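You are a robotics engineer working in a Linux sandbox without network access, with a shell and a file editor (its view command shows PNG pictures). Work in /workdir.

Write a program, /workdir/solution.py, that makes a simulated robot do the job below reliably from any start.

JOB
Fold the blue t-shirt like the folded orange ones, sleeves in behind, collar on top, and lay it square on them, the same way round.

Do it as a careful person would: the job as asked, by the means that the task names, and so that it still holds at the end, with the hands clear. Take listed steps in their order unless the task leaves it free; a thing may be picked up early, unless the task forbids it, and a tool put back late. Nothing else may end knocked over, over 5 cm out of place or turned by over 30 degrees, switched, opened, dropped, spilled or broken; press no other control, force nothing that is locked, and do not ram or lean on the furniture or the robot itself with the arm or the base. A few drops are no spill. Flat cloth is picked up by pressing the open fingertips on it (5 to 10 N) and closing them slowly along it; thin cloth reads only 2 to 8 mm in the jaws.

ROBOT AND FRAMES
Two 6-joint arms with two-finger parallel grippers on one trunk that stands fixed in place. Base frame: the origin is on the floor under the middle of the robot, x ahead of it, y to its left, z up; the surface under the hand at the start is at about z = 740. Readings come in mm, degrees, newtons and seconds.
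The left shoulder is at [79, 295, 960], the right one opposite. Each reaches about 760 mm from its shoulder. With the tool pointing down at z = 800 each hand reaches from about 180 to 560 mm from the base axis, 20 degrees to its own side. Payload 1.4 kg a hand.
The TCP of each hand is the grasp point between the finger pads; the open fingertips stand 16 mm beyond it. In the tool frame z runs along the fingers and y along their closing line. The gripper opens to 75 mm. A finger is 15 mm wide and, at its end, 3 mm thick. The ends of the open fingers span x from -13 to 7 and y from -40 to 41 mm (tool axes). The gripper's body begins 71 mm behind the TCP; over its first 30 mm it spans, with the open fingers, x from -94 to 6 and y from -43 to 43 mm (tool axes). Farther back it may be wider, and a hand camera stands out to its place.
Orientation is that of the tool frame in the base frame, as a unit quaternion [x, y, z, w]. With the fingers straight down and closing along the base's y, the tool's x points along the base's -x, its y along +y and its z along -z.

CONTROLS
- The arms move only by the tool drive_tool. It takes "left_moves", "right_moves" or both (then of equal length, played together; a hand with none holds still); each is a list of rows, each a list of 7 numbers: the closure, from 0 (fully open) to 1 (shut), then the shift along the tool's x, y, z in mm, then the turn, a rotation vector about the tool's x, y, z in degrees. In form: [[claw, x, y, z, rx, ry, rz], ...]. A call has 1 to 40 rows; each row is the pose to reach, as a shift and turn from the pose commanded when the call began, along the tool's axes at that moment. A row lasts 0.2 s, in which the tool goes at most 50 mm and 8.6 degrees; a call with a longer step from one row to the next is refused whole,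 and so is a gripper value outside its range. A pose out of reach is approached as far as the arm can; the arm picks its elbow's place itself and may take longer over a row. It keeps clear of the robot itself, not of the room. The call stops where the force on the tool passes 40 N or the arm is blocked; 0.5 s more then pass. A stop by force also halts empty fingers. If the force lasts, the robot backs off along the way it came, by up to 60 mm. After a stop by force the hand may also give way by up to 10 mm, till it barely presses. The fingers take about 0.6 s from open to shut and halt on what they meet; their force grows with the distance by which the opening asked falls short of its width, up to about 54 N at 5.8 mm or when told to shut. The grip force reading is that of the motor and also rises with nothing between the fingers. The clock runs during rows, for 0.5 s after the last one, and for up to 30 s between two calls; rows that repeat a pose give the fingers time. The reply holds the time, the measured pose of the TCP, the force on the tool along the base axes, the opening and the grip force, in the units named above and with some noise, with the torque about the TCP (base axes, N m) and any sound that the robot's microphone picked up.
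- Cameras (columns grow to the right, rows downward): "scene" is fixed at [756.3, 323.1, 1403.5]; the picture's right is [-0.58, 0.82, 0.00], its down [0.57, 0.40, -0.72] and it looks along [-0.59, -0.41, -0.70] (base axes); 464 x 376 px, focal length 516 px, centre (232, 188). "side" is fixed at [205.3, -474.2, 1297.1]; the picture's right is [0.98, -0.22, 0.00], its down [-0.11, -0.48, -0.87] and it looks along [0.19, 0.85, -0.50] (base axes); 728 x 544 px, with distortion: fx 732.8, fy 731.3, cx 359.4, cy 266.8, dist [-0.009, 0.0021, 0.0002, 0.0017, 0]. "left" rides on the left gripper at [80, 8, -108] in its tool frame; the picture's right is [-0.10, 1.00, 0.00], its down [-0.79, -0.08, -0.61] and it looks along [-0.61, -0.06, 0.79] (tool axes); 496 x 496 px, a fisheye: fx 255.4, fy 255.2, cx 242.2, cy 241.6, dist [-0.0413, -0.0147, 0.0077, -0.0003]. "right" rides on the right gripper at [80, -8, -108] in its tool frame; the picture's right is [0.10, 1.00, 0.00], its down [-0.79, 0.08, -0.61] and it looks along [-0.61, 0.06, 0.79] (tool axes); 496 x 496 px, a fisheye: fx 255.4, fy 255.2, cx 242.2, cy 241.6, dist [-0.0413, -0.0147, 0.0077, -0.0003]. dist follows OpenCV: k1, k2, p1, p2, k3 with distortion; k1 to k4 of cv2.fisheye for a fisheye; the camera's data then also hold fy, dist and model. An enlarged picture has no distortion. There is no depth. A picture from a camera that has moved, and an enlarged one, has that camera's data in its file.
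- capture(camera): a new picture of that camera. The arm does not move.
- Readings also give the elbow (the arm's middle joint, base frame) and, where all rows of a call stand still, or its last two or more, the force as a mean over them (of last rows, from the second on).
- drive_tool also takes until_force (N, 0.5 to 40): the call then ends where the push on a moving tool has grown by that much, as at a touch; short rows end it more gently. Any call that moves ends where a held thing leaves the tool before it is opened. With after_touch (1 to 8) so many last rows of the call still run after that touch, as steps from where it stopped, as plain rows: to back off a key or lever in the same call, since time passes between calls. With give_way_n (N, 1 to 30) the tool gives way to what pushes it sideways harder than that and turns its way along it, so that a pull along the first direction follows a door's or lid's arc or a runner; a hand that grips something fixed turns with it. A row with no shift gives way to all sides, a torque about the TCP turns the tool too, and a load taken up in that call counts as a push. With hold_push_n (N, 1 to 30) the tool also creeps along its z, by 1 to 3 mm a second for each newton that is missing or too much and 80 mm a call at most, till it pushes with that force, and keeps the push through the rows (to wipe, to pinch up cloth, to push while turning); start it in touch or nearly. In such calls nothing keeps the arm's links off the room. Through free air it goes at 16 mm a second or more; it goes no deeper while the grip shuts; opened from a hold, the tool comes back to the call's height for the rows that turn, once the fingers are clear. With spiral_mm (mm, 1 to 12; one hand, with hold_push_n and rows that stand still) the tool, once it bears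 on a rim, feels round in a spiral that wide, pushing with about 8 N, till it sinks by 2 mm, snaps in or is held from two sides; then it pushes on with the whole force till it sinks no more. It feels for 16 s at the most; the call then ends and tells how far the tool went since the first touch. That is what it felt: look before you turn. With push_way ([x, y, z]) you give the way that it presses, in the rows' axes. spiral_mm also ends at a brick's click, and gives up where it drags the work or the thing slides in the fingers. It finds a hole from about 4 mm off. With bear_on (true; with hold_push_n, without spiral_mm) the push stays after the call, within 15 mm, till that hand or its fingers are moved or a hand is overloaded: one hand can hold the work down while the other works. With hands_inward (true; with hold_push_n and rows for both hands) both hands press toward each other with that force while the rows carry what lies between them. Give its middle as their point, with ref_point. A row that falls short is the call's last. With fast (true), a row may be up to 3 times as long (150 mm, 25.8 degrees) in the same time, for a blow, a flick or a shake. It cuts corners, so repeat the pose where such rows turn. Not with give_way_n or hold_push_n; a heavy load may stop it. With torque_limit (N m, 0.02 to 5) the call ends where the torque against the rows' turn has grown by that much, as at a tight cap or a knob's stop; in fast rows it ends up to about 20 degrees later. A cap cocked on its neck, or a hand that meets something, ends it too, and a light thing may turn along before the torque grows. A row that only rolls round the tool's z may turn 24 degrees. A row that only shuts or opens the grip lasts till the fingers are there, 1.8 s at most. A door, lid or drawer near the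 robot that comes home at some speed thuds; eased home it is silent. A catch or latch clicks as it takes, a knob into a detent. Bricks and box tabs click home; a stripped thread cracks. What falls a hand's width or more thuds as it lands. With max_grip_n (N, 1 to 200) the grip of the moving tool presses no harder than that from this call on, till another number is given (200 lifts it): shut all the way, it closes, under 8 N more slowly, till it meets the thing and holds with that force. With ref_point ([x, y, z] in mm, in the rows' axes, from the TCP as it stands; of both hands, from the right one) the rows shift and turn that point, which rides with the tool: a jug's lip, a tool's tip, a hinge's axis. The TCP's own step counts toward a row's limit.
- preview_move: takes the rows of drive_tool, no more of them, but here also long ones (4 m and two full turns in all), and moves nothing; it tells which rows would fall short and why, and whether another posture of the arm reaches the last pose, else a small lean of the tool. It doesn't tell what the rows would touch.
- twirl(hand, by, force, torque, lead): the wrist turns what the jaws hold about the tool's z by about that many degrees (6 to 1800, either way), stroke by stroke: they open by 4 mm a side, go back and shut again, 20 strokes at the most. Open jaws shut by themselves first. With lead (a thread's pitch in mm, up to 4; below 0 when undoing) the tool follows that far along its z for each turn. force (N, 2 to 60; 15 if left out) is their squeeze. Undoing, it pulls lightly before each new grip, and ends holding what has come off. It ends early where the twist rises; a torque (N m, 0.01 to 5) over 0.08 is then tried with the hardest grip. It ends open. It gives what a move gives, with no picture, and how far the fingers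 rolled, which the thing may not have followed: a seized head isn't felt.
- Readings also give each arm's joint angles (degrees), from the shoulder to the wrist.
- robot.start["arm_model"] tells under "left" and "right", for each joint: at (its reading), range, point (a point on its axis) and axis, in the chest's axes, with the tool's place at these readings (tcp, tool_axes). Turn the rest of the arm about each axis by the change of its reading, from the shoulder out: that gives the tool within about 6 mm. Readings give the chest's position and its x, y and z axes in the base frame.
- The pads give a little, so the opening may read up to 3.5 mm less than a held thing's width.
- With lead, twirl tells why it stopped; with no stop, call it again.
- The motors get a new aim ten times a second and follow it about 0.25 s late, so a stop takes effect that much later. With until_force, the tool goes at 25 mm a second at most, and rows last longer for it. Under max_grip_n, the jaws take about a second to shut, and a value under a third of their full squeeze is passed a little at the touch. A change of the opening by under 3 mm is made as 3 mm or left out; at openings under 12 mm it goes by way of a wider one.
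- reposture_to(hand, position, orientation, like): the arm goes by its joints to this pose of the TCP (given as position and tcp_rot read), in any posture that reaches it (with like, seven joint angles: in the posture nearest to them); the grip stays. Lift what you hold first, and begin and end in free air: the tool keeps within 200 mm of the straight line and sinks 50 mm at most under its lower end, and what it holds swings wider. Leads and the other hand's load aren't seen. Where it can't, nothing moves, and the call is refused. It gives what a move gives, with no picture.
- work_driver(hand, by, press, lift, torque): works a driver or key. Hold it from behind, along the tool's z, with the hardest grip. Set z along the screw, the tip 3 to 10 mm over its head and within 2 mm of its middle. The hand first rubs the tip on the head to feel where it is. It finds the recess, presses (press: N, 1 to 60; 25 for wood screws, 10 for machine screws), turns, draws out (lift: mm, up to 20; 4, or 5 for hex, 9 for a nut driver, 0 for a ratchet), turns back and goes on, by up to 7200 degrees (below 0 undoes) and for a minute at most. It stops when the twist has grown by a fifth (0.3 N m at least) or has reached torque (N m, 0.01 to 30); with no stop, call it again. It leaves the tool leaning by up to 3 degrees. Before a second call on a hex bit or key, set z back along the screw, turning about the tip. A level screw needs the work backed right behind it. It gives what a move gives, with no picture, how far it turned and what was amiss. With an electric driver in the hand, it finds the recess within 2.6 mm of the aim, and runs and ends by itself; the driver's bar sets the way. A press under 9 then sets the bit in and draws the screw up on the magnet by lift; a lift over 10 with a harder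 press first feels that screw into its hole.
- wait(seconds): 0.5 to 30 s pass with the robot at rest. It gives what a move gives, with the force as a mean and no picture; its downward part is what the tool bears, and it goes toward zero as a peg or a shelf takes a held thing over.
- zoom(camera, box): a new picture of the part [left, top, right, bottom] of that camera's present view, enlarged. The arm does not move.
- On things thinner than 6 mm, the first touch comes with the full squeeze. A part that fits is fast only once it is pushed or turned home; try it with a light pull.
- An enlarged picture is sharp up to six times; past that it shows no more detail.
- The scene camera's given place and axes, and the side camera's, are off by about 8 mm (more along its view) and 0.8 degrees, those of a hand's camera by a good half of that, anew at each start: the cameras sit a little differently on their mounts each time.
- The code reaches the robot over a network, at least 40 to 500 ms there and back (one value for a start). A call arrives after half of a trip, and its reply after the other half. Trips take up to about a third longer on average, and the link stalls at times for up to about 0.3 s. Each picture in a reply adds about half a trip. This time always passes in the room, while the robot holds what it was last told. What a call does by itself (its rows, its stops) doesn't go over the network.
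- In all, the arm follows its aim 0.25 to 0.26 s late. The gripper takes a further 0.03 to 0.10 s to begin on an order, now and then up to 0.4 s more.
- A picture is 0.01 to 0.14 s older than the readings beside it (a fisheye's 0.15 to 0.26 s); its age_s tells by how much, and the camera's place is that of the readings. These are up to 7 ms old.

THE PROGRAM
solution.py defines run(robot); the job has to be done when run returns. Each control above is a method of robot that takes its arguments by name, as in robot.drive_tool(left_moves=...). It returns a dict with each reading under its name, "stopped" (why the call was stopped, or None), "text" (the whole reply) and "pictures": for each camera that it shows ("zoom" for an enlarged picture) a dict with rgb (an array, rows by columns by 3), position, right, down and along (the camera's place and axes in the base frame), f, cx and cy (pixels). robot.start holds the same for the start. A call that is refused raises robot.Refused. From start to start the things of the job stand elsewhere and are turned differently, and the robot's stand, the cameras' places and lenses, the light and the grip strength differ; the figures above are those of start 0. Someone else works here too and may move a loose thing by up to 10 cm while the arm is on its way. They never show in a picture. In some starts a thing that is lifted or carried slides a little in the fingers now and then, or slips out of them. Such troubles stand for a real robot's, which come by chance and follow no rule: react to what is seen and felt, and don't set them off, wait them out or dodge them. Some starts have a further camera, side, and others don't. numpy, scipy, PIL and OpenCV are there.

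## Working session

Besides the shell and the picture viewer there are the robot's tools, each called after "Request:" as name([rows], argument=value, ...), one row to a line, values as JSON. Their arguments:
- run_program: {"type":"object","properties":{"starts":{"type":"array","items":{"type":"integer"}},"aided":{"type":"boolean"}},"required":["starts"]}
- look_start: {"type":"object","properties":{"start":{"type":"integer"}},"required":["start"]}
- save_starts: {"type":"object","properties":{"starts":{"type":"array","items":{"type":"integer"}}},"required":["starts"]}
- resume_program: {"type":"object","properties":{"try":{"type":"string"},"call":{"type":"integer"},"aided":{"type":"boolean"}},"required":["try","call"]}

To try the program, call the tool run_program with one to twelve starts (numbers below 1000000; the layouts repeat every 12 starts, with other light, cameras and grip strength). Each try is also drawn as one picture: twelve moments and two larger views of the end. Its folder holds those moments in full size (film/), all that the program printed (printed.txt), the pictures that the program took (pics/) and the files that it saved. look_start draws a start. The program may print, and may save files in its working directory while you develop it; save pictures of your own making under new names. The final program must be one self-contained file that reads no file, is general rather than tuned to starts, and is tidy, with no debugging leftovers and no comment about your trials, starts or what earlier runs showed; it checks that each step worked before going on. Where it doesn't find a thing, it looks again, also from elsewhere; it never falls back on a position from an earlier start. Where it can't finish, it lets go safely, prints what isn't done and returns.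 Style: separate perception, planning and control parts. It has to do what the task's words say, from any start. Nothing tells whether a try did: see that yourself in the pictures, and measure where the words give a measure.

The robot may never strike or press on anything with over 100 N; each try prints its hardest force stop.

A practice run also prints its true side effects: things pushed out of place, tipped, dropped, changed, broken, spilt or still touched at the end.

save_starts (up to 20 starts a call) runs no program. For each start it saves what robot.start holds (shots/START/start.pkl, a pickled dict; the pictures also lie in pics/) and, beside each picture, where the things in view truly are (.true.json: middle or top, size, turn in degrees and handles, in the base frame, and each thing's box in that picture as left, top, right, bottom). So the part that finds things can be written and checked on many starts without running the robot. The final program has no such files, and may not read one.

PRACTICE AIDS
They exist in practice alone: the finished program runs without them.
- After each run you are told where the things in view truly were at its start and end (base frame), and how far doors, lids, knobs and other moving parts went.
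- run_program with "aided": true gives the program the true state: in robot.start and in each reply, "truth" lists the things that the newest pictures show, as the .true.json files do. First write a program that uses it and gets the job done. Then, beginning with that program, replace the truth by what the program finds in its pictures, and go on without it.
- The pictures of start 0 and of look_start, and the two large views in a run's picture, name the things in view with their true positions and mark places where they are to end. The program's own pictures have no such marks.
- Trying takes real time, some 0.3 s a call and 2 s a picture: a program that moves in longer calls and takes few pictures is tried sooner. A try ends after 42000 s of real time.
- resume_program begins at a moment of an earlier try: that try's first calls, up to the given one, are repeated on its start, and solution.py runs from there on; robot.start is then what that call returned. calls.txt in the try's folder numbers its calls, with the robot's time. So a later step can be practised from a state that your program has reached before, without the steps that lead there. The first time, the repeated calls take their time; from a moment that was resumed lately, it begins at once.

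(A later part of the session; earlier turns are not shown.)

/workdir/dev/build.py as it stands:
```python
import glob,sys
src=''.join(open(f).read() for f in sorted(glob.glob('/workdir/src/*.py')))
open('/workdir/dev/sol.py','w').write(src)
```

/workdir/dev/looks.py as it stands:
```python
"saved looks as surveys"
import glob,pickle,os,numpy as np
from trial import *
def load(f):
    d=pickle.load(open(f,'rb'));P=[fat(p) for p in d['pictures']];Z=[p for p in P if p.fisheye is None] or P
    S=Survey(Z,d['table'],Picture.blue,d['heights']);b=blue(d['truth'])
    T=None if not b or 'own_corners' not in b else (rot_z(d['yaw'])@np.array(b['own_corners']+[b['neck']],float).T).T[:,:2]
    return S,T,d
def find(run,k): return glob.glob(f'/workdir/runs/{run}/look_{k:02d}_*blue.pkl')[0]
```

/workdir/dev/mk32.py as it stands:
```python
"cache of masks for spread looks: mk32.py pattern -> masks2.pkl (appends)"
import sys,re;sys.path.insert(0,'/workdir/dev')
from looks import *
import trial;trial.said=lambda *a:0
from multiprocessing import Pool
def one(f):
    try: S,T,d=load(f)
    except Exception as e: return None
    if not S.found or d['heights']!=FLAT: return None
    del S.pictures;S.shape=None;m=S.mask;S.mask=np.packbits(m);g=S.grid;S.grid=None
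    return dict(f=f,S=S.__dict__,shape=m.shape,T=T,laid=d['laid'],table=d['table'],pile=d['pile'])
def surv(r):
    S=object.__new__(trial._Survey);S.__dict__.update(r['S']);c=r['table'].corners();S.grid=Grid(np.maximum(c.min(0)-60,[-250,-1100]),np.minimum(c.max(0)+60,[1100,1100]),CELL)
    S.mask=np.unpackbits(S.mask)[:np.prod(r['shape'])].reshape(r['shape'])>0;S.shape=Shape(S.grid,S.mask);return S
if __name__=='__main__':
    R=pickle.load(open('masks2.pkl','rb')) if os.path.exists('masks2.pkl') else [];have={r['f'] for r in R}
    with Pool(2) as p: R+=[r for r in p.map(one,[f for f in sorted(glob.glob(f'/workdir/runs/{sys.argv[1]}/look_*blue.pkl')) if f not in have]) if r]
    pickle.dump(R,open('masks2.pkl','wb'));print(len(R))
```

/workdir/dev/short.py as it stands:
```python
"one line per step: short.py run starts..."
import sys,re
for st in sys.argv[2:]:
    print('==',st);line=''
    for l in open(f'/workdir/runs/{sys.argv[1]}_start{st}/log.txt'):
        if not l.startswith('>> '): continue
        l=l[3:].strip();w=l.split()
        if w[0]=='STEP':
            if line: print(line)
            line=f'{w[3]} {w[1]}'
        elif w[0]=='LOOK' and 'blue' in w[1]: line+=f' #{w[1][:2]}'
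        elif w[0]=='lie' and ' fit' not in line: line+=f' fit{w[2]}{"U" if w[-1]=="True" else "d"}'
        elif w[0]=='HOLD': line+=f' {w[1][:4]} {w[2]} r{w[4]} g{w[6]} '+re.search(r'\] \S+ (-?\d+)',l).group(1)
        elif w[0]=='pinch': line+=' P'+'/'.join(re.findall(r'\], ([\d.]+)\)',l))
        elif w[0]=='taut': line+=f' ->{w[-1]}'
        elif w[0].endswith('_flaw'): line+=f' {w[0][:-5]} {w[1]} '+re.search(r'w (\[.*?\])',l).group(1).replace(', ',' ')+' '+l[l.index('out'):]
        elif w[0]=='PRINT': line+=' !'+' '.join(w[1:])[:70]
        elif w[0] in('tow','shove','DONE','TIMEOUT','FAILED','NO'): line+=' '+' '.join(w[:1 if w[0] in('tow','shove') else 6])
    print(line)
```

```bash
cd /workdir; sed -n 1,140p src/b_vision.py
```

```text
# ======================================================================================
# Perception: cameras, colours and the calibration of the arms on the table's edges
# ======================================================================================

class Picture:
    """A picture of a hand's camera with its lens and the joint readings at which it was taken."""

    def __init__(self, hand, data, joints):
        self.hand, self.joints = hand, joints
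        self.rgb = np.asarray(data["rgb"])
        self.centre = np.array([data["cx"], data["cy"]])
        self.focal = np.array([data["f"], data.get("fy", data["f"])])
        self.fisheye = np.asarray(data["dist"]) if data.get("model") == "fisheye" else None
        self.position = self.axes = None
        self.colour = cv2.GaussianBlur(self.rgb.astype(np.float32), (0, 0), 0.8) + 2.0
        logs = np.log(self.colour)
        self.red_green = logs[..., 0] - logs[..., 1]
        self.green_blue = logs[..., 1] - logs[..., 2]
        self.brightness = self.colour.mean(2)

    def _stretch(self, angle):
        return 1 + sum(k * angle ** (2 * i + 2) for i, k in enumerate(self.fisheye))

    def camera_rays(self, pixels):
        xy = (np.asarray(pixels, float) + 0.5 - self.centre) / self.focal
        if self.fisheye is None:
            return unit(np.concatenate([xy, np.ones_like(xy[..., :1])], -1))
        radius = angle = norm(xy)[..., None]
        for _ in range(6):
            angle = radius / self._stretch(angle)
        return np.concatenate([unit(xy) * np.sin(angle), np.cos(angle)], -1)

    def rays(self, pixels):
        return self.camera_rays(pixels) @ self.axes.T

    def project(self, points):
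        """Pixels of these points; far outside the picture for points behind the lens."""
        local = (np.asarray(points, float) - self.position) @ self.axes
        angle = np.minimum(np.arctan2(norm(local[..., :2]), local[..., 2]), 1.4)[..., None]
        radius = np.tan(angle) if self.fisheye is None else angle * self._stretch(angle)
        return unit(local[..., :2]) * radius * self.focal + self.centre - 0.5

    def on_plane(self, pixels, z):
        rays = self.rays(pixels)
        reach = (z - self.position[2]) / np.minimum(rays[..., 2:], -1e-3)
        return (self.position + rays * reach)[..., :2]

    def box_around(self, points, margin=14):
        """The square part of the picture that shows these points."""
        pixels, size = self.project(points), min(self.rgb.shape[:2]) - 1
        low, high = pixels.min(0) - margin, pixels.max(0) + margin
        half = np.clip((high - low).max(), 90, size) / 2
        middle = np.clip((low + high) / 2, half, size - half)
        return [int(v) for v in (*(middle - half), *(middle + half))]

    def blue(self):
        return (self.red_green + self.green_blue < -0.42) & (self.red_green < -0.2)

    def orange(self):
        return (self.red_green > 0.3) & (self.green_blue < 0.7) & (self.brightness > 25)

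    def yellow(self):
        return (self.green_blue > 0.75) & (self.red_green > -0.05) & (self.red_green < 0.45)

    def to_blurred_edge(self, mask):
        """The mask, widened to where its colour has half faded into that around it."""
        inside, around = shrink(mask, 3), grow(mask, 9) & ~grow(mask, 5)
        if not inside.any() or not around.any():
            return mask
        tint = self.colour[..., 2] - self.colour[..., 0]
        own, other = np.median(tint[inside]), np.median(tint[around])
        return mask | (grow(hulls(mask), 4) & (abs(tint - own) < abs(tint - other)))

    def print_on(self, cloth):
        """The yellow and green print, where it borders on this cloth and lies within its bounds."""
        green = (self.red_green < -0.2) & (self.green_blue > 0.05) & (self.brightness > 35)
        labels, _ = ndimage.label(grow(shrink(self.yellow() | green, 1), 3))
        return np.isin(labels, labels[(labels > 0) & grow(shrink(cloth, 2), 9)]) & hulls(grow(shrink(cloth, 1), 3))

    def robot(self):
        grey = (abs(self.red_green) < 0.16) & (abs(self.green_blue) < 0.14)
        return (grey & (self.brightness < 105)) | (self.brightness < 16)

    def white(self):
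        return (abs(self.red_green) < 0.1) & (abs(self.green_blue) < 0.09)

    def table(self):
        """The largest smooth patch of the table's colour."""
        beige = ((self.green_blue > 0.13) & (self.green_blue < 0.5) & (self.red_green > -0.08)
                 & (self.red_green < 0.22) & (self.brightness > 85))
        core = largest_patch(shrink(beige, 4))
        if core.sum() < 1500:
            return np.zeros_like(core)
        logs = np.log(self.colour)
        slope = np.sqrt((cv2.Sobel(logs, -1, 1, 0) ** 2 + cv2.Sobel(logs, -1, 0, 1) ** 2).sum(2)) / 8
        alike = ((abs(self.red_green - np.median(self.red_green[core])) < 0.07)
                 & (abs(self.green_blue - np.median(self.green_blue[core])) < 0.11)
                 & (self.brightness > 0.6 * np.median(self.brightness[core])) & (slope < 0.035))
        return largest_patch(grow(shrink(alike, 2), 2))


def disc(radius):
    return cv2.getStructuringElement(cv2.MORPH_ELLIPSE, (2 * radius + 1, 2 * radius + 1))


def grow(mask, radius):
    return cv2.dilate(mask.astype(np.uint8), disc(radius)) > 0


def shrink(mask, radius):
    return cv2.erode(mask.astype(np.uint8), disc(radius)) > 0


def largest_patch(mask):
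    count, labels, stats, _ = cv2.connectedComponentsWithStats(mask.astype(np.uint8), connectivity=4)
    if count < 2:
        return np.zeros(mask.shape, bool)
    return labels == 1 + np.argmax(stats[1:, cv2.CC_STAT_AREA])


def hulls(mask):
    """The mask with each patch filled out to its convex hull."""
    image = mask.astype(np.uint8)
    for contour in cv2.findContours(image.copy(), cv2.RETR_EXTERNAL, cv2.CHAIN_APPROX_SIMPLE)[0]:
        cv2.fillConvexPoly(image, cv2.convexHull(contour), 1)
    return image > 0


def outer_contour(mask):
    """The longest outer contour of a mask as (column, row) pairs; empty if there is none."""
    contours, _ = cv2.findContours(mask.astype(np.uint8), cv2.RETR_EXTERNAL, cv2.CHAIN_APPROX_NONE)
    return max(contours, key=len)[:, 0].astype(float) if contours else np.zeros((0, 2))


def sample(image, pixels):
    """Values of an image at fractional (column, row) pixels, given as a two-dimensional array."""
    return cv2.remap(image.astype(np.float32), pixels.astype(np.float32), None, cv2.INTER_LINEAR)
```

```bash
cd /workdir/dev; python3 build.py; OMP_NUM_THREADS=1 python3 gal2.py 170 11 '033_' ; python3 short.py 033 61 62 64 66 67 69 70 71 49 51 | cut -c1-110 | grep -E 'spread|==|tuck' | sed 's/spread //'
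```

```text
149
== 61
28 #02 fit310d outl 7.2 r0 g171 385 P4.3/6.8 ->165
44 #03 fit192U outl 5.9 r0 g275 385 P5.4/5.6 ->325
60 #04 fit520d seam 3.6 r0 g343 407 P4.0/3.6 ->415
76 #05 fit673U fold 0.3 r0 g403 -371 P3.6/3.4
88 tuck #06 fit712U !flaws [ 0.4 0.6 0.1 0.4 0.3 0.1 -0.7] 116 99 P5.4/3.1
114 fit-22U outl 7.2 r0 g236 385 P8.8/5.2 ->278
124 #09 fit315d outl 6.0 r0 g227 385 P11.2/4.3 ->207
138 #10 fit243d outl 6.6 r0 g189 385 P5.0/7.6 ->316
156 #11 fit332d outl 5.8 r0 g406 385 P5.0/4.7 ->521
174 #12 fit247d outl 5.5 r2 g197 385 P39.8/40.5 !spread: left hand would fall short: row 18 (row 18: th
183 #13 fit258d outl 4.3 r0 g424 385 P5.0/6.1 ->489
199 #14 fit489U outl 3.1 r1 g263 385 P3.6/4.3 ->335
215 #15 fit337U outl 5.7 r0 g265 385 P6.3/6.3 ->275 TIMEOUT
== 62
28 #02 fit289d outl 7.2 r0 g171 385 P2.7/8.0 ->161
44 #03 fit176U outl 5.6 r0 g371 385 P6.6/5.4 ->432
60 #04 fit491U outl 4.6 r0 g437 385 P7.1/7.1 ->496
76 #05 fit334U outl 3.1 r0 g269 385 P7.0/5.4 ->369
94 #06 fit379U outl 3.2 r0 g301 385 P3.4/6.6 ->364
110 #07 fit606d seam 3.0 r1 g356 -407 P1.7/3.2 ->427
126 #08 fit386U fold 3.0 r0 g390 371 P4.6/3.4 ->449
142 tuck #09 fit804U !flaws [0.6 2.1 0.4 0.3 0.3 0. 0.2] 52 91
148 fit804U fold 0.0 r0 g413 -346 P3.6/4.8
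154 tuck #10 fit474U !flaws [ 0.7 0.2 0.1 0.8 0.8 0.3 -0.7] 98 98 P4.1/3.6
182 fit162U outl 7.7 r2 g174 385 P6.1/6.5 ->162 NO ROOM point 12/50 L3 -1.0 !stack: the arms have no ro
196 fit4U outl 7.4 r0 g179 385 P5.4/8.8 ->185
204 #14 fit397d outl 5.4 r0 g318 385 P4.2/3.6 ->364
220 #15 fit217U outl 5.6 r0 g283 385 P7.1/4.2 ->381 TIMEOUT
== 64
60 #04 fit302d NO HOLD
72 #05 fit347d NO HOLD
84 #06 fit510d outl 6.6 r1 g313 350 P3.2/5.3 ->356
100 #07 fit-93U outl 5.0 r0 g339 350 P3.9/3.2 ->393
116 #08 fit423d seam 5.6 r2 g340 357 P3.2/4.4 ->403
132 #09 fit287U outl 5.6 r1 g304 350 P6.4/6.2 ->309
146 #10 fit383U outl 5.3 r0 g219 350 P5.1/5.1 ->215
160 #11 fit-18U outl 5.9 r1 g216 350 P5.3/6.4 ->234
174 #12 fit285d outl 6.3 r2 g153 350 P6.2/3.9 ->154
188 #13 fit-165U outl 6.3 r1 g154 350 P4.8/7.1 ->201
204 #14 fit386d outl 5.9 r1 g332 350 P3.5/8.5 ->384
220 #15 fit354d outl 5.2 r0 g300 350 P3.7/4.4 ->410
238 #16 fit4U outl 6.2 r0 g251 350 P2.8/4.4 ->360
256 #17 fit396d outl 6.6 r2 g326 350 P7.4/6.4 ->387 TIMEOUT
== 66
28 #02 fit297d outl 7.1 r0 g173 350 P5.0/7.2 ->398
50 #03 fit181U outl 5.4 r0 g188 350 P6.6/5.5 ->168
64 #04 fit287d outl 6.0 r0 g188 350 P4.2/4.7 ->364
84 #05 fit603U fold 2.2 r0 g379 -346 P3.1/4.3 ->443
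100 tuck #06 fit636U !flaws [0.3 2.7 0.3 0.5 0.8 0.1 0.1] 38 102
106 fit636U fold 0.2 r0 g412 371 P5.0/7.9
112 tuck #07 fit594U !flaws [ 0.4 2.6 0.2 0.6 0.6 0.1 -0.2] 39 100
118 fit594U fold 0.2 r0 g413 -321 P3.9/4.1
124 tuck #08 fit593U !flaws [ 1.1 2.3 0. 0.6 1.2 0.2 -0.4] 47 98
130 fit593U fold 0.3 r0 g413 371 P4.3/5.0
136 tuck #09 fit560U !flaws [ 0.9 2.2 1.1 0.4 0.6 0.1 -0.2] 48 80
142 fit560U fold 0.4 r0 g411 -346 P3.9/3.6
148 tuck #10 fit564U !flaws [ 0.8 1.7 0.6 0.7 0.9 0.1 -0.5] 60 107
154 fit564U fold 0.9 r0 g402 371 P6.0/5.2 ->443
164 tuck #11 fit730U !flaws [0.4 1.3 0.4 0.3 0.5 0.1 0. ] 70 103
170 fit730U fold 0.1 r0 g412 -321 P6.0/4.2
176 tuck #12 fit633U !flaws [ 0.8 2.3 0.2 0.5 0.9 0.2 -0.1] 46 100
182 fit633U fold 0.2 r0 g411 371 P5.8/6.8
188 tuck #13 fit753U !flaws [0.7 1.6 0.2 0.3 0.5 0.1 0.5] 63 93
194 fit753U fold 0.1 r0 g412 -321 P3.5/3.3
200 tuck #14 fit642U !flaws [ 0.7 1.9 0.1 0.5 0.6 0.2 -0.1] 56 99
206 fit642U fold 0.3 r0 g413 371 P4.4/7.2
212 tuck #15 fit801U !flaws [0.6 1.2 0.1 0.3 0.4 0. 0.2] 73 95
218 fit801U fold 0.1 r0 g410 -346 P3.5/3.9
224 tuck #16 fit693U !flaws [ 0.8 1.3 0.7 0.4 0.5 0.1 -0.1] 72 109
230 fit693U fold 0.1 r0 g412 371 P4.6/5.6
236 tuck #17 fit821U !flaws [0.7 0.8 0.1 0.3 0.4 0. 0.2] 83 98 P3.3/4.8
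== 67
28 #02 fit293d outl 7.2 r0 g172 385 P4.6/7.3 ->171
44 #03 fit268U outl 5.8 r0 g286 385 P6.3/6.6 ->460
64 #04 fit392d outl 4.4 r0 g425 385 P5.0/6.9 ->436
78 #05 fit437d outl 4.7 r1 g287 385 P3.6/7.3 ->277
92 #06 fit464U outl 3.5 r0 g310 385 P5.0/4.3 ->368
108 #07 fit517d seam 0.8 r0 g388 407 P5.0/3.6 ->438
124 #08 fit655U fold 0.5 r0 g405 -371 P3.6/4.0
136 tuck #09 fit816U !flaws [1.4 0.4 0. 0.5 0.1 0. 0.4] 111 97
142 fit816U fold 0.1 r0 g416 371 P3.3/3.6
148 tuck #10 fit763U !flaws [0.5 0.8 0.4 0.5 0. 0. 0.4] 122 91 P3.0/3.6
176 fit25U outl 7.3 r2 g153 385 P8.6/7.3 ->141 TIMEOUT
== 69
28 #02 fit304d outl 7.1 r0 g172 385 P4.6/8.2 ->389
50 #03 fit558U outl 4.4 r0 g417 385 P4.0/4.2 ->462
66 #04 fit724U outl 2.4 r0 g304 385 P5.9/5.3 ->314
80 #05 fit364d seam 4.8 r0 g370 -407 P3.4/3.2 ->424
96 #06 fit766U fold 0.2 r0 g417 371 P4.0/4.6
108 tuck #07 fit913U !flaws [0.6 0.3 0.4 0.2 0.2 0. 0.2] 109 90 P3.4/3.4
136 fit87U outl 7.4 r0 g233 385 P7.2/6.5 ->454
152 #10 fit104U outl 4.3 r0 g302 385 P6.8/6.5 ->318
166 #11 fit297d outl 5.9 r0 g396 385 P6.5/6.3 ->448
182 #12 fit247d outl 4.7 r0 g268 385 P6.7/5.7 ->364
200 #13 fit425d outl 3.7 r0 g277 385 P2.3/4.6 ->275 TIMEOUT
== 70
28 #02 fit288d outl 7.2 r0 g171 385 P4.0/9.4 ->392
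50 #03 fit499U outl 4.3 r0 g445 385 P4.6/4.0 ->497
66 #04 fit693U outl 3.8 r1 g268 385 P4.2/7.9 ->320
82 #05 fit517U outl 3.3 r0 g330 385 P6.0/5.4 ->344
96 #06 fit612d seam 1.5 r0 g372 407 P4.2/3.9 ->422
112 #07 fit677U fold 0.6 r0 g412 -371 P3.4/4.3
124 tuck #08 fit770U !flaws [ 0.3 0.6 0.3 0.3 0.1 0.2 -0.3] 117 92 P3.4/3.4
152 #11 fit204U outl 6.7 r0 g414 385 P5.8/5.5 ->429
166 #12 fit512d seam 1.1 r0 g394 407 P4.8/3.9 ->412
180 #13 fit559U fold 0.5 r0 g418 -371 P5.0/4.0
192 tuck #14 fit722U !flaws [0.8 0.6 2. 0.5 0.2 0.1 0.2] 115 65
198 fit722U fold 0.2 r0 g414 371 P3.3/5.1
204 tuck #15 fit565U !flaws [0.5 0.1 0.8 0.3 0.2 0.3 0.3] 100 85 P3.4/3.3
232 fit29U outl 7.7 r2 g126 385 P10.0/8.8 ->103 NO ROOM point 38/70 R3 -15.5 !stack: the arms have no r
== 71
28 #02 fit300d outl 7.2 r0 g171 385 P3.9/7.8 ->397
50 #03 fit609U outl 4.1 r0 g428 385 P4.2/3.6 ->444
64 #04 fit574U outl 3.6 r1 g284 385 P6.1/6.6 ->325
80 #05 fit349U outl 5.3 r0 g296 385 P5.1/6.3 ->307
94 #06 fit423d seam 3.1 r0 g369 407 P3.7/3.2 ->423
110 #07 fit581U fold 0.5 r0 g409 -371 P4.6/5.4
122 tuck #08 fit851U !flaws [ 0.7 0. 1.2 0.8 0.1 0. -0. ] 101 77
128 fit851U fold 0.0 r0 g415 371 P3.6/3.6
134 tuck #09 fit664U !flaws [0.3 0.9 0.6 0.5 0.2 0.1 0.5] 123 88 P3.6/3.4
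162 fit125U outl 7.5 r0 g246 385 P8.5/5.6 ->259
170 #12 fit332d outl 6.1 r0 g244 385 P4.8/3.9 ->263
184 #13 fit341U outl 5.4 r0 g343 385 P6.0/6.6 ->400
200 #14 fit301U outl 5.5 r0 g256 385 P5.4/3.7 ->270
214 #15 fit153U outl 5.3 r0 g346 385 P4.9/5.3 ->358 TIMEOUT
== 49
28 #02 fit316d outl 7.1 r0 g173 385 P5.1/8.1 ->164
42 #03 fit322U outl 6.3 r0 g219 385 P6.0/6.9 ->322
60 #04 fit592d outl 3.3 r0 g295 385 P5.7/5.4 ->341
78 #05 fit442d outl 5.0 r0 g392 385 P5.7/8.1 ->408 NO ROOM point 41/45 Rbody -0.2 !spread: the arms hav
92 #06 fit559d outl 6.1 r1 g344 385 P4.8/6.3 ->402
108 #07 fit424d outl 5.6 r0 g329 385 P4.8/6.0 ->347
122 #08 fit337U outl 5.7 r0 g365 385 P9.0/4.2 ->382
136 #09 fit309d outl 6.3 r0 g175 385 P8.7/4.5 ->165
150 #10 fit169U outl 5.7 r0 g256 385 P4.5/5.1 ->309
166 #11 fit397d seam 4.0 r0 g356 418 P4.8/6.0 ->423
182 #12 fit527U fold 1.6 r0 g394 -371 P4.8/4.8 ->436
198 tuck #13 fit479U !flaws [0.4 0.1 0.4 0.4 0.5 0.4 0. ] 99 90 P3.3/4.2
214 fit87U outl 6.6 r0 g412 385 P5.7/6.0 ->426 NO ROOM point 41/45 Rbody -0.9 !halve: the arms have no 
== 51
28 #02 fit296d outl 7.1 r0 g172 350 P3.6/7.3 ->396
50 #03 fit187U outl 5.5 r0 g273 350 P3.6/4.2 ->319
66 #04 fit613d outl 5.2 r0 g272 350 P6.3/5.9 ->280
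80 #05 fit385d outl 4.0 r0 g299 350 P5.5/4.0 ->371
96 #06 fit403U outl 5.5 r1 g417 350 P6.7/3.8 ->539
114 #07 fit144d outl 3.8 r0 g392 350 P5.2/4.0 ->459
130 #08 fit434d outl 3.9 r0 g451 350 P5.5/42.6 !spread: a pinch came up empty
140 #09 fit360d outl 4.1 r0 g455 350 P6.3/39.5 !spread: a pinch came up empty
150 #10 fit359d outl 4.0 r0 g454 350 P6.1/3.1 ->563
168 #11 fit123d outl 4.4 r0 g407 350 P4.4/4.2 ->463
184 #12 fit465d outl 3.1 r0 g260 350 P4.8/6.1 ->324
200 #13 fit494d seam 2.3 r0 g367 407 P4.6/4.4 ->405
216 #14 fit80U outl 4.7 r0 g308 350 P3.6/4.2 ->361
232 #15 fit358d seam 3.3 r0 g375 418 P3.1/4.4 ->441
248 #16 fit267U outl 5.2 r0 g337 350 P3.6/6.9 ->340 TIMEOUT
```

View /tmp/m.png

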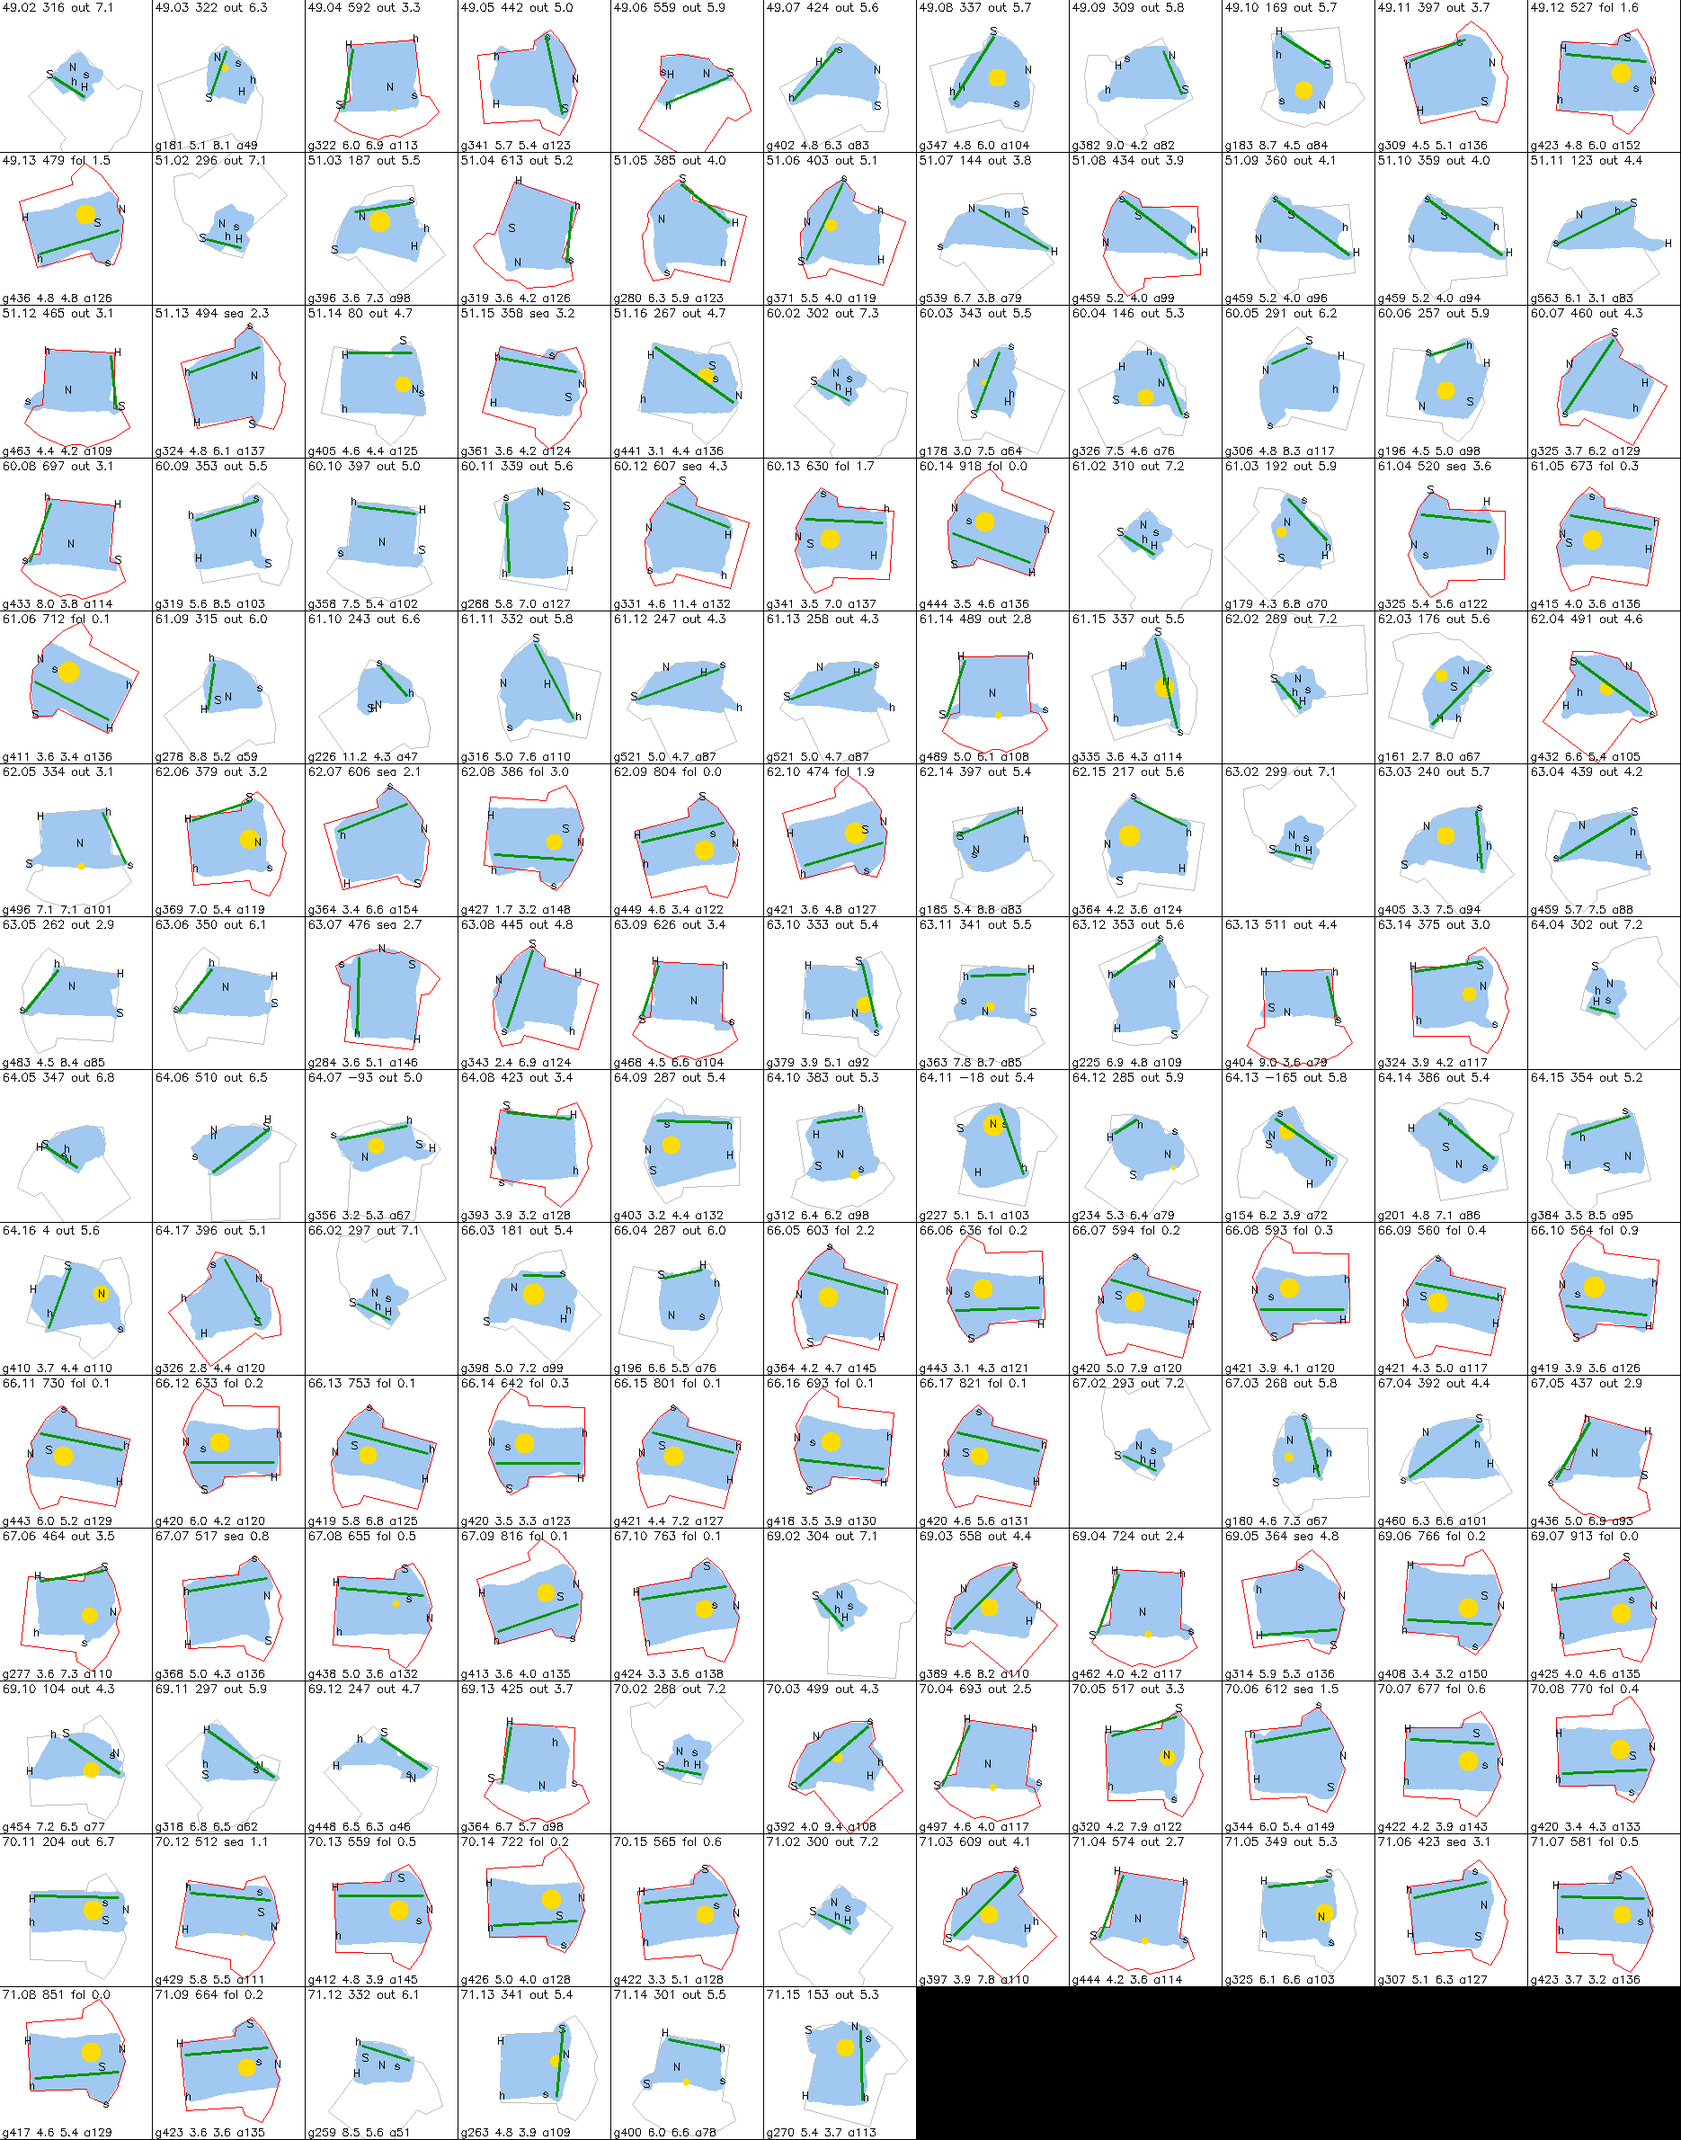

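```bash
cd /workdir/dev; cat geo.py; cat fake.py | head -80; cat dry2.py; sed -n 140,300p ../src/b_vision.py
```

```text
"geometry of layouts: reach of both arms on the table"
import sys;sys.path.insert(0,'/workdir/dev')
from looks import *
import trial;trial.said=lambda *a:0
ST={4:'032_start40/state_032_spread',5:'032_start41/state_028_spread',8:'018_start32/state_028_spread'}
def planner(state):
    d=pickle.load(open(f'/workdir/runs/{state}.pkl','rb'));sp=Space(d['calibration'],replace(d['pile'],length=244,width=215));return Planner(sp),d
class Map:
    def __init__(s,P,k=.5):
        s.k=k;g=Grid((-150,-800),(850,800),1/k);pts=g.points.reshape(-1,2);im=np.full((len(pts),3),255,np.uint8);on=P.table.outside(pts)<0;im[on]=(215,230,235)
        for c,h in zip((0,2),HANDS):
            r=P.reach(h,0);o=outward(h,pts);im[(r.cost(pts,o)<.8)&on,c]-=50;im[(r.cost(pts,o+90,o-90)<.8)&on,c]-=50
        im[(pts[:,0]<163)&(abs(pts[:,1])<437)]=150
        s.im=im.reshape(*g.shape,3).transpose(1,0,2)[::-1,::-1].copy()
        for x in range(0,801,100): s.poly([(x,-800),(x,800)],(200,200,200));s.text((x,790),x)
        for y in range(-800,801,100): s.poly([(-150,y),(850,y)],(200,200,200));s.text((-140,y),y)
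        s.box(P.space.pile,(0,128,255))
    def Q(s,p): p=np.asarray(p,float)[...,:2];return np.round(np.stack([800-p[...,1],850-p[...,0]],-1)*s.k).astype(np.int32)
    def poly(s,p,c,w=1): cv2.polylines(s.im,[s.Q(p)],True,c,w)
    def text(s,p,t,c=(0,0,0)): cv2.putText(s.im,str(t),tuple(s.Q(p).tolist()),0,.4,c,1)
    def box(s,b,c,w=2): s.poly(b.corners(),c,w);s.poly([b.centre,b.point(b.length/2,0)],c,w)
if __name__=='__main__':
    I=[]
    for n,st in ST.items():
        P,d=planner(st);m=Map(P,.42);h=P.home;m.poly([h.span.place(x) for x in HANDS],(255,0,0),2);m.text(d['whereabouts'],'heap');print(n,rect(P.table),h,rect(P.space.pile),P.stacking_cost(P.space.pile));m.box(P.berth,(0,0,255),1);I.append(m.im)
    cv2.imwrite('/tmp/m.png',np.hstack(I))
"""kinematic stand-in to catch errors before a slow run"""
from kit import *
def frame_joints(h,p,R):
    yaw,lean,tilt=Rotation.from_matrix(R@TOOL_DOWN).as_euler("ZXY",degrees=True);return joints_for(h,np.r_[p+16*R[:,2],yaw,-tilt,lean])
class Fake:
    class Refused(Exception):pass
    def __init__(s,st,aim=None):
        s.start=pickle.load(open(f'/workdir/shots/{st}/start.pkl','rb'));s.st=st;s.t=0;s.verbose=True
        s.truth=pickle.load(open(f'/workdir/dev/cal_{st}.pkl','rb'))[2];s.start['truth']=s.truth
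        s.p={h:(np.array(s.start[h+'_position']),Rotation.from_quat(s.start[h+'_tcp_rot']).as_matrix()) for h in HANDS}
        if aim:
            a=pickle.load(open(f'/workdir/runs/{aim}.pkl','rb'));s.p=dict(a) if isinstance(a,dict) else dict(zip(HANDS,a));s.start.update(s.reply())
    def reply(s):
        r={'stopped':None,'text':'','time_s':round(s.t,1),'truth':s.truth}
        for h in HANDS:
            r[h+'_position']=s.p[h][0].tolist();r[h+'_tcp_rot']=Rotation.from_matrix(s.p[h][1]).as_quat();r[h+'_force']=[0,0,0];r[h+'_grip_width']=5.
            r[h+'_joint angles']=np.insert(frame_joints(h,*s.p[h]),2,0)
        return r
    def drive_tool(s,fast=False,**kw):
        for h in HANDS:
            if h+'_moves' not in kw: continue
            p0,R0=s.p[h];assert len(kw[h+'_moves'])<=40
            for row in kw[h+'_moves']:
                p,R=p0+R0@row[1:4],R0@rot_vector(row[4:]);k=3 if fast else 1
                assert 0<=row[0]<=1 and norm(p-s.p[h][0])<=50*k and norm(turn_between(s.p[h][1],R))<=8.6*k,(norm(p-s.p[h][0]),norm(turn_between(s.p[h][1],R)))
                s.p[h]=p,R
            n=len(kw[h+'_moves'])
        s.t+=n*.2+.8;return s.reply()
    def wait(s,seconds): s.t+=seconds;return s.reply()
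    def capture(s,camera): return {'pictures':{camera:s.start['pictures'][camera]},'truth':s.truth}
    def zoom(s,camera,box): return {'pictures':{'zoom':s.start['pictures'][camera]},'truth':s.truth}
    def preview_move(s,**kw):
        Q={}
        for h in HANDS:
            p0,R0=s.p[h];Q[h]=np.array([frame_joints(h,p0+R0@row[1:4],R0@rot_vector(row[4:])) for row in kw[h+'_moves']])
        m=[joint_margins(Q[h]) for h in HANDS];B=[arm_balls(h,Q[h]) for h in HANDS];b=[body_gap(h,x) for h,x in zip(HANDS,B)];g=arms_gap(*B)
        if s.verbose: print('preview',len(g),'joint',[int(v.min()) for v in m],'body',[int(v.min()) for v in b],'arms',int(g.min()),'at',g.argmin(),'roll',[int(abs(Q[h][:,5]).max()) for h in HANDS])
        return {'text':'every row is in reach'}
"""dry run of the end game from a saved strip"""
import sys;sys.path.insert(0,'/workdir/dev')
from dry import *
import trial
class Dry2(Job):
    def __init__(s,state,look):
        d=pickle.load(open(f'/workdir/runs/{state}.pkl','rb'));s.fake=Fake(0);s.fake.verbose=False;s.fake.p=dict(zip(HANDS,d['aims']));s.fake.start.update(s.fake.reply())
        s.calibration=d['calibration'];s.arms=Arms(s.fake,s.calibration);s.space=s.arms.space;s.space.pile=d['pile'];s.arms.row=d['row'];s.planner=Planner(s.space);s.laid=s.pile_home=s.stacked=None;s.steps=s.lays=s.rounds=0;s.space.pile=replace(s.space.pile,length=244,width=213);s.shapes=[];s.marks=[];s.whereabouts=d['whereabouts']
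        s.fake.reply0=s.fake.reply;s.fake.reply=lambda:{**s.fake.reply0(),**{h+'_grip_width':5. if s.closed[h] else 60. for h in HANDS}};s.closed={h:False for h in HANDS}
        dr=s.fake.drive_tool
        def drive(**kw):
            for h in HANDS: s.closed[h]=kw[h+'_moves'][-1][0]>.95
            return dr(**kw)
        s.fake.drive_tool=drive
        L=pickle.load(open(f'/workdir/runs/{look}.pkl','rb'));S=Survey([trial.fat(p) for p in L['pictures']],L['table'],Picture.blue,FOLDED);s.box=replace(S.box(S.print_centre-S.centre),length=470,width=188);print('strip',trial.rect(s.box))
        P=s.planner;pl=Planner.packet_lay
        def packet_lay(*a): s.pl=r=pl(*a);print('   packet',r.span.middle,r.span.angle,r.travel,round(r.cost,1),np.array(r.span.yaws));return r
        Planner.packet_lay=packet_lay
    def look_at_pile(s,p): s.go(s.overlook(p));s.planner=Planner(s.space)
    def go(s,poses):
        with s.arms.route() as r: r.move({h:poses.get(h,survey_pose(h,s.whereabouts)) for h in HANDS},QUICK)
    def look_at_shirt(s,heights=FLAT):
        if heights==STACKED: s.box=s.space.pile
        s.go(s.overlook(s.whereabouts) if heights==STACKED else {});P=s.box.corners();s.shapes.append(P)
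        return synth2(P,s.box.point(s.box.length/2-170,0))
    def spread(s,survey=None): print('   REJECTED');raise SystemExit
    def pinch(s,poses,*a):
        s.marks+=[p[:2] for p in poses.values()];print('      pinch',*[np.round(p[[0,1,3,4]]) for p in poses.values()]);super().pinch(poses,*a)
    def halve(s):
        r=super().halve()
        if r==s.stack: s.box=Rectangle(s.pl.span.moved(FOLDED_LENGTH/2-GRIP).middle,s.pl.span.angle,241,210)
        return r
    def shove(s,t): print('   shove',t.pusher,trial.rect(t.end));super().shove(t)
    def tow(s,t):
        super().tow(t);(a,_,w0),(b,_,w1)=t.stops[0],t.stops[-1];R=rot_z(w1-w0)[:2,:2];s.box=replace(s.box,centre=b+R@(s.box.centre-a),angle=s.box.angle+w1-w0)
        print('   tow',t.hand,a,round(w0),'->',b,round(w1));s.marks+=[p for p,_,_ in t.stops]
    def set_down(s): print('   SET DOWN');traceback.print_exc(limit=-4);raise SystemExit
if __name__=='__main__':
    import glob
    st=sys.argv[1];last=lambda p:sorted(glob.glob(f'/workdir/runs/{st}/{p}'))[0][14:-4]
    t=time.time();J=Dry2(last('state_*halve*'),last('look_*halve*'))
    try: J.go_on(J.halve)
    except SystemExit: pass
    print('  time',round(time.time()-t),'sim',round(J.fake.t))


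def table_edge_rays(picture):
    """Rays, in the camera's axes, to the places where the table top meets the room."""
    outline = outer_contour(picture.table())
    if len(outline) < 50:
        return np.zeros((0, 3))
    outline = ndimage.gaussian_filter1d(outline, 3, axis=0, mode="wrap")
    outward = left_of(unit(np.roll(outline, -3, 0) - np.roll(outline, 3, 0)))[::5]
    steps = np.arange(-4, 8.01, 0.25)
    probes = outline[::5, None] + outward[:, None] * steps[:, None]
    profile = sample(picture.colour, probes)
    change = norm(profile[:, 4:] - profile[:, :-4])
    best = change.argmax(1)
    edge = probes[np.arange(len(best)), best + 2]
    in_front = grow(shrink(picture.robot(), 1), 7) | grow(shrink(picture.blue() | picture.orange(), 2), 14)
    size = np.array(picture.rgb.shape[1::-1])
    good = ((change.max(1) > 5) & (best > 2) & (best < 40) & (sample(in_front, edge[None])[0] == 0)
            & (edge.min(1) > 6) & ((size - edge).min(1) > 7))
    return picture.camera_rays(edge[good])


@dataclass
class Rectangle:
    """A level rectangle, or many of one size: `length` runs along `angle`, `width` across it."""
    centre: np.ndarray
    angle: float
    length: float
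    width: float

    @property
    def along(self):
        return heading(self.angle)

    def point(self, along, across):
        return self.centre + along * self.along + across * left_of(self.along)

    def local(self, points):
        offsets = np.asarray(points)[..., :2] - self.centre
        return np.stack([(offsets * axis).sum(-1) for axis in (self.along, left_of(self.along))], -1)

    def corners(self):
        return np.array([self.point(i * self.length / 2, j * self.width / 2)
                         for i, j in ((-1, -1), (1, -1), (1, 1), (-1, 1))])

    def outside(self, points):
        """How far points lie outside the rectangle; negative inside."""
        over = abs(self.local(points)) - [self.length / 2, self.width / 2]
        return norm(np.maximum(over, 0)) + np.minimum(over.max(-1), 0)

    def pick(self, index):
        return replace(self, centre=self.centre[index], angle=self.angle[index])

    def carried(self, old, new):
        """This rectangle after the move that took another from `old` to `new`."""
        return replace(self, centre=new.point(*old.local(self.centre)), angle=self.angle + wrap(new.angle - old.angle))

    def facing(self, way):
        """The same rectangle, with its length along the side that points most nearly this way."""
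        quarters = int(round(wrap(bearing(way) - self.angle) / 90))
        sides = (self.width, self.length) if quarters % 2 else (self.length, self.width)
        return Rectangle(self.centre, wrap(self.angle + 90 * quarters), *sides)

    @classmethod
    def around(cls, points):
        centre, (length, width), angle = cv2.minAreaRect(np.asarray(points, np.float32))
        return cls(np.array(centre, float), angle, length, width)


class Calibration:
    """Each arm's joint offsets and camera seat, fitted so that all pictures agree on the table."""

    SPREAD = np.array([1.0, 0.5, 0.5, 2.5, 2.5, 2.5, 2.5, 2.5, 2.5, 0.35, 0.35, 0.35])

    def __init__(self, start):
        self.errors = {hand: np.zeros(12) for hand in HANDS}
        self.table = None
        self.sightings = []
        self.mounts = {}
        for hand in HANDS:
            data = start["pictures"][hand]
            axes = Rotation.from_quat(start[hand + "_tcp_rot"]).as_matrix()
            lens = Rotation.from_matrix(np.stack([data["right"], data["down"], data["along"]], 1))
            seat = axes.T @ (data["position"] - np.array(start[hand + "_position"])) - [0, 0, FINGERTIP]
            self.mounts[hand] = seat, axes.T @ lens.as_matrix()

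    def true_pose(self, hand, readings):
        return pose_at(hand, bent_joints(hand, readings, self.errors[hand][:6]))

    def readings_for(self, hand, joints):
        """The motor readings at which the links truly stand at these joint angles."""
        return 2 * joints - bent_joints(hand, joints, self.errors[hand][:6])

    def camera_pose(self, hand, readings, errors=None):
        errors = self.errors[hand] if errors is None else errors
        position, axes = tool_frame(hand, bent_joints(hand, readings, errors[:6]))
        seat, lens = self.mounts[hand]
        return position + axes @ (seat + errors[6:9]), axes @ lens @ rot_vector(errors[9:])

    def locate(self, picture):
        picture.position, picture.axes = self.camera_pose(picture.hand, picture.joints)
        return picture

    def fit(self, pictures):
        """Fit anew with these pictures added; returns the share of edge points that agree."""
        self.sightings += [(p.hand, p.joints, table_edge_rays(p)) for p in pictures]
        table = self.table or self._rough_table(pictures)
        spread = np.tile(self.SPREAD, 2)
        x = np.r_[table.centre, table.angle, table.length, table.width, *self.errors.values()]
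        for tolerance in (1.0,) if self.table else (20.0, 6.0, 2.0, 1.0):
            def residuals(x):
                miss = self._misses(x) / tolerance
                return np.r_[0.4 * np.sign(miss) * np.sqrt(np.log1p(miss ** 2)), x[5:] / spread]
            x = least_squares(residuals, x, x_scale=np.r_[10, 10, 1, 10, 10, spread], max_nfev=10).x
        self.table = Rectangle(x[:2], *x[2:5])
        self.errors = {"left": x[5:17], "right": x[17:]}
        return np.mean(abs(self._misses(x)) < 2.0)

    def _rough_table(self, pictures):
        grid = Grid((-900, -1400), (1500, 1400), 10.0)
        votes = sum(grid.warp(self.locate(p), p.table(), TABLE_Z) for p in pictures)
        outline = outer_contour(largest_patch(shrink(votes > 1.5, 2)))
        if len(outline) < 50:
            raise Failure("the table was not found")
        return Rectangle.around(grid.to_world(outline))

    def _misses(self, x):
        """By how many pixels each edge point misses the table's outline under the guess x."""
        corners = np.c_[Rectangle(x[:2], *x[2:5]).corners(), np.full(4, TABLE_Z)]
        misses = []
        for hand, joints, rays in self.sightings:
            position, axes = self.camera_pose(hand, joints, x[5:17] if hand == "left" else x[17:])
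            towards = corners - position
            normals = unit(np.cross(np.roll(towards, -1, 0), towards))
            misses.append(255.0 * (rays @ (normals @ axes).T).min(1))
        return np.concatenate(misses)


class Grid:
    """A map of the table from above: columns run along x, rows along y."""

    def __init__(self, low, high, cell):
        self.low, self.cell = np.array(low, float), cell
        columns, rows = np.ceil((np.array(high) - self.low) / cell).astype(int)
        self.shape = (rows, columns)
        self.points = self.to_world(np.stack(np.meshgrid(np.arange(columns), np.arange(rows)), -1))

    def to_world(self, cells):
        return self.low + self.cell * np.asarray(cells, float)

    def to_cells(self, points):
        return (np.asarray(points, float) - self.low) / self.cell

    def pixels(self, picture, z):
        return picture.project(np.dstack([self.points, np.full(self.shape, z)]))

    def warp(self, picture, image, z):
        return sample(image, self.pixels(picture, z))
```

```bash
cd /workdir/dev; export OMP_NUM_THREADS=1; time FULL=1 python3 chain.py 4 5 8; time python3 geo.py 4 5 8 3
```

```text
== 4 pile c[108, -586] a-68.2 L244 W215 cost 10.9 berth c[411, -230] a-0.7 L244 W215 0.1 (21s)
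  l  1 lay [360, -220] -5 321 c4.3 M1 1.7
  l -1 lay [520, -280] 35 -371 c7.0 M1 inf
  r  1 lay [340, -360] 15 371 c7.1 M1 inf
  r -1 lay [520, -280] 35 -371 c7.0 M1 inf
== 5 pile c[599, 73] a31.1 L244 W215 cost 7.1 berth c[606, 14] a17.5 L244 W215 1.6 (23s)
  l  1 lay [320, 320] 5 291 c19.8 M1 inf
  l -1 lay [460, 420] -10 -371 c7.0 M1 inf
  r  1 lay [320, 320] 5 291 c19.8 M1 inf
  r -1 lay [460, 420] -10 -371 c7.0 M1 inf
== 8 pile c[104, -693] a-30.8 L244 W215 cost 11.4 berth c[408, -404] a81.7 L244 W215 5.0 (25s)
  l  1 lay [360, -200] 0 371 c2.4 M1 1.5
  l -1 lay [560, -200] 0 -371 c4.9 M1 2.3 [430, -200, -10, 45, 0] [550, -200, 0, 10, 0] s[-10, 0]
       packet [420, -60] 45 228 c1.4 toes [32, 24] start [536, 148, -55, 75, 0] [628, 56, -45, -15, 63]
       D 0.8 [373, -20, -30, 40, 0] [460, -107, 120, 35, 0] s[15, 15] start [362, -266, 7, 55, -56] [492, -285, 107, 20, -21] end [331, -474, 7, 40, 0] [462, -493, -131, 30, -3]
  r  1 lay [360, -320] 15 371 c7.0 M1 inf
  r -1 lay [540, -300] 15 -371 c7.0 M1 inf
4 c[441, -486] a44.7 L1327 W724 Lay(span=Span(middle=array([ 320., -280.]), angle=np.float64(10.0), gap=400.0, yaws=(0.0, 0.0), limit=105.0, floor=0.0, tilts=(0.0, 0.0), toes=(0.0, 0.0)), travel=np.float64(350.0), cost=np.float64(7.039873379852452)) c[110, -586] a-67.2 L244 W215 [10.9]
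5 c[528, 325] a44.0 L712 W1304 Lay(span=Span(middle=array([200., 400.]), angle=np.float64(30.0), gap=400.0, yaws=(0.0, 0.0), limit=105.0, floor=0.0, tilts=(0.0, 0.0), toes=(0.0, 0.0)), travel=np.float64(440.0), cost=np.float64(33.178691892765826)) c[599, 73] a31.1 L244 W215 [7.1]
8 c[322, -535] a45.8 L1298 W708 Lay(span=Span(middle=array([ 320., -260.]), angle=np.float64(10.0), gap=400.0, yaws=(0.0, 0.0), limit=105.0, floor=0.0, tilts=(0.0, 0.0), toes=(0.0, 0.0)), travel=np.float64(350.0), cost=np.float64(5.472509567979476)) c[104, -693] a-30.8 L244 W215 [11.4]
real	2m39.531s
user	3m1.224s
sys	0m26.479s

real	1m50.510s
user	1m40.225s
sys	0m10.043s
```

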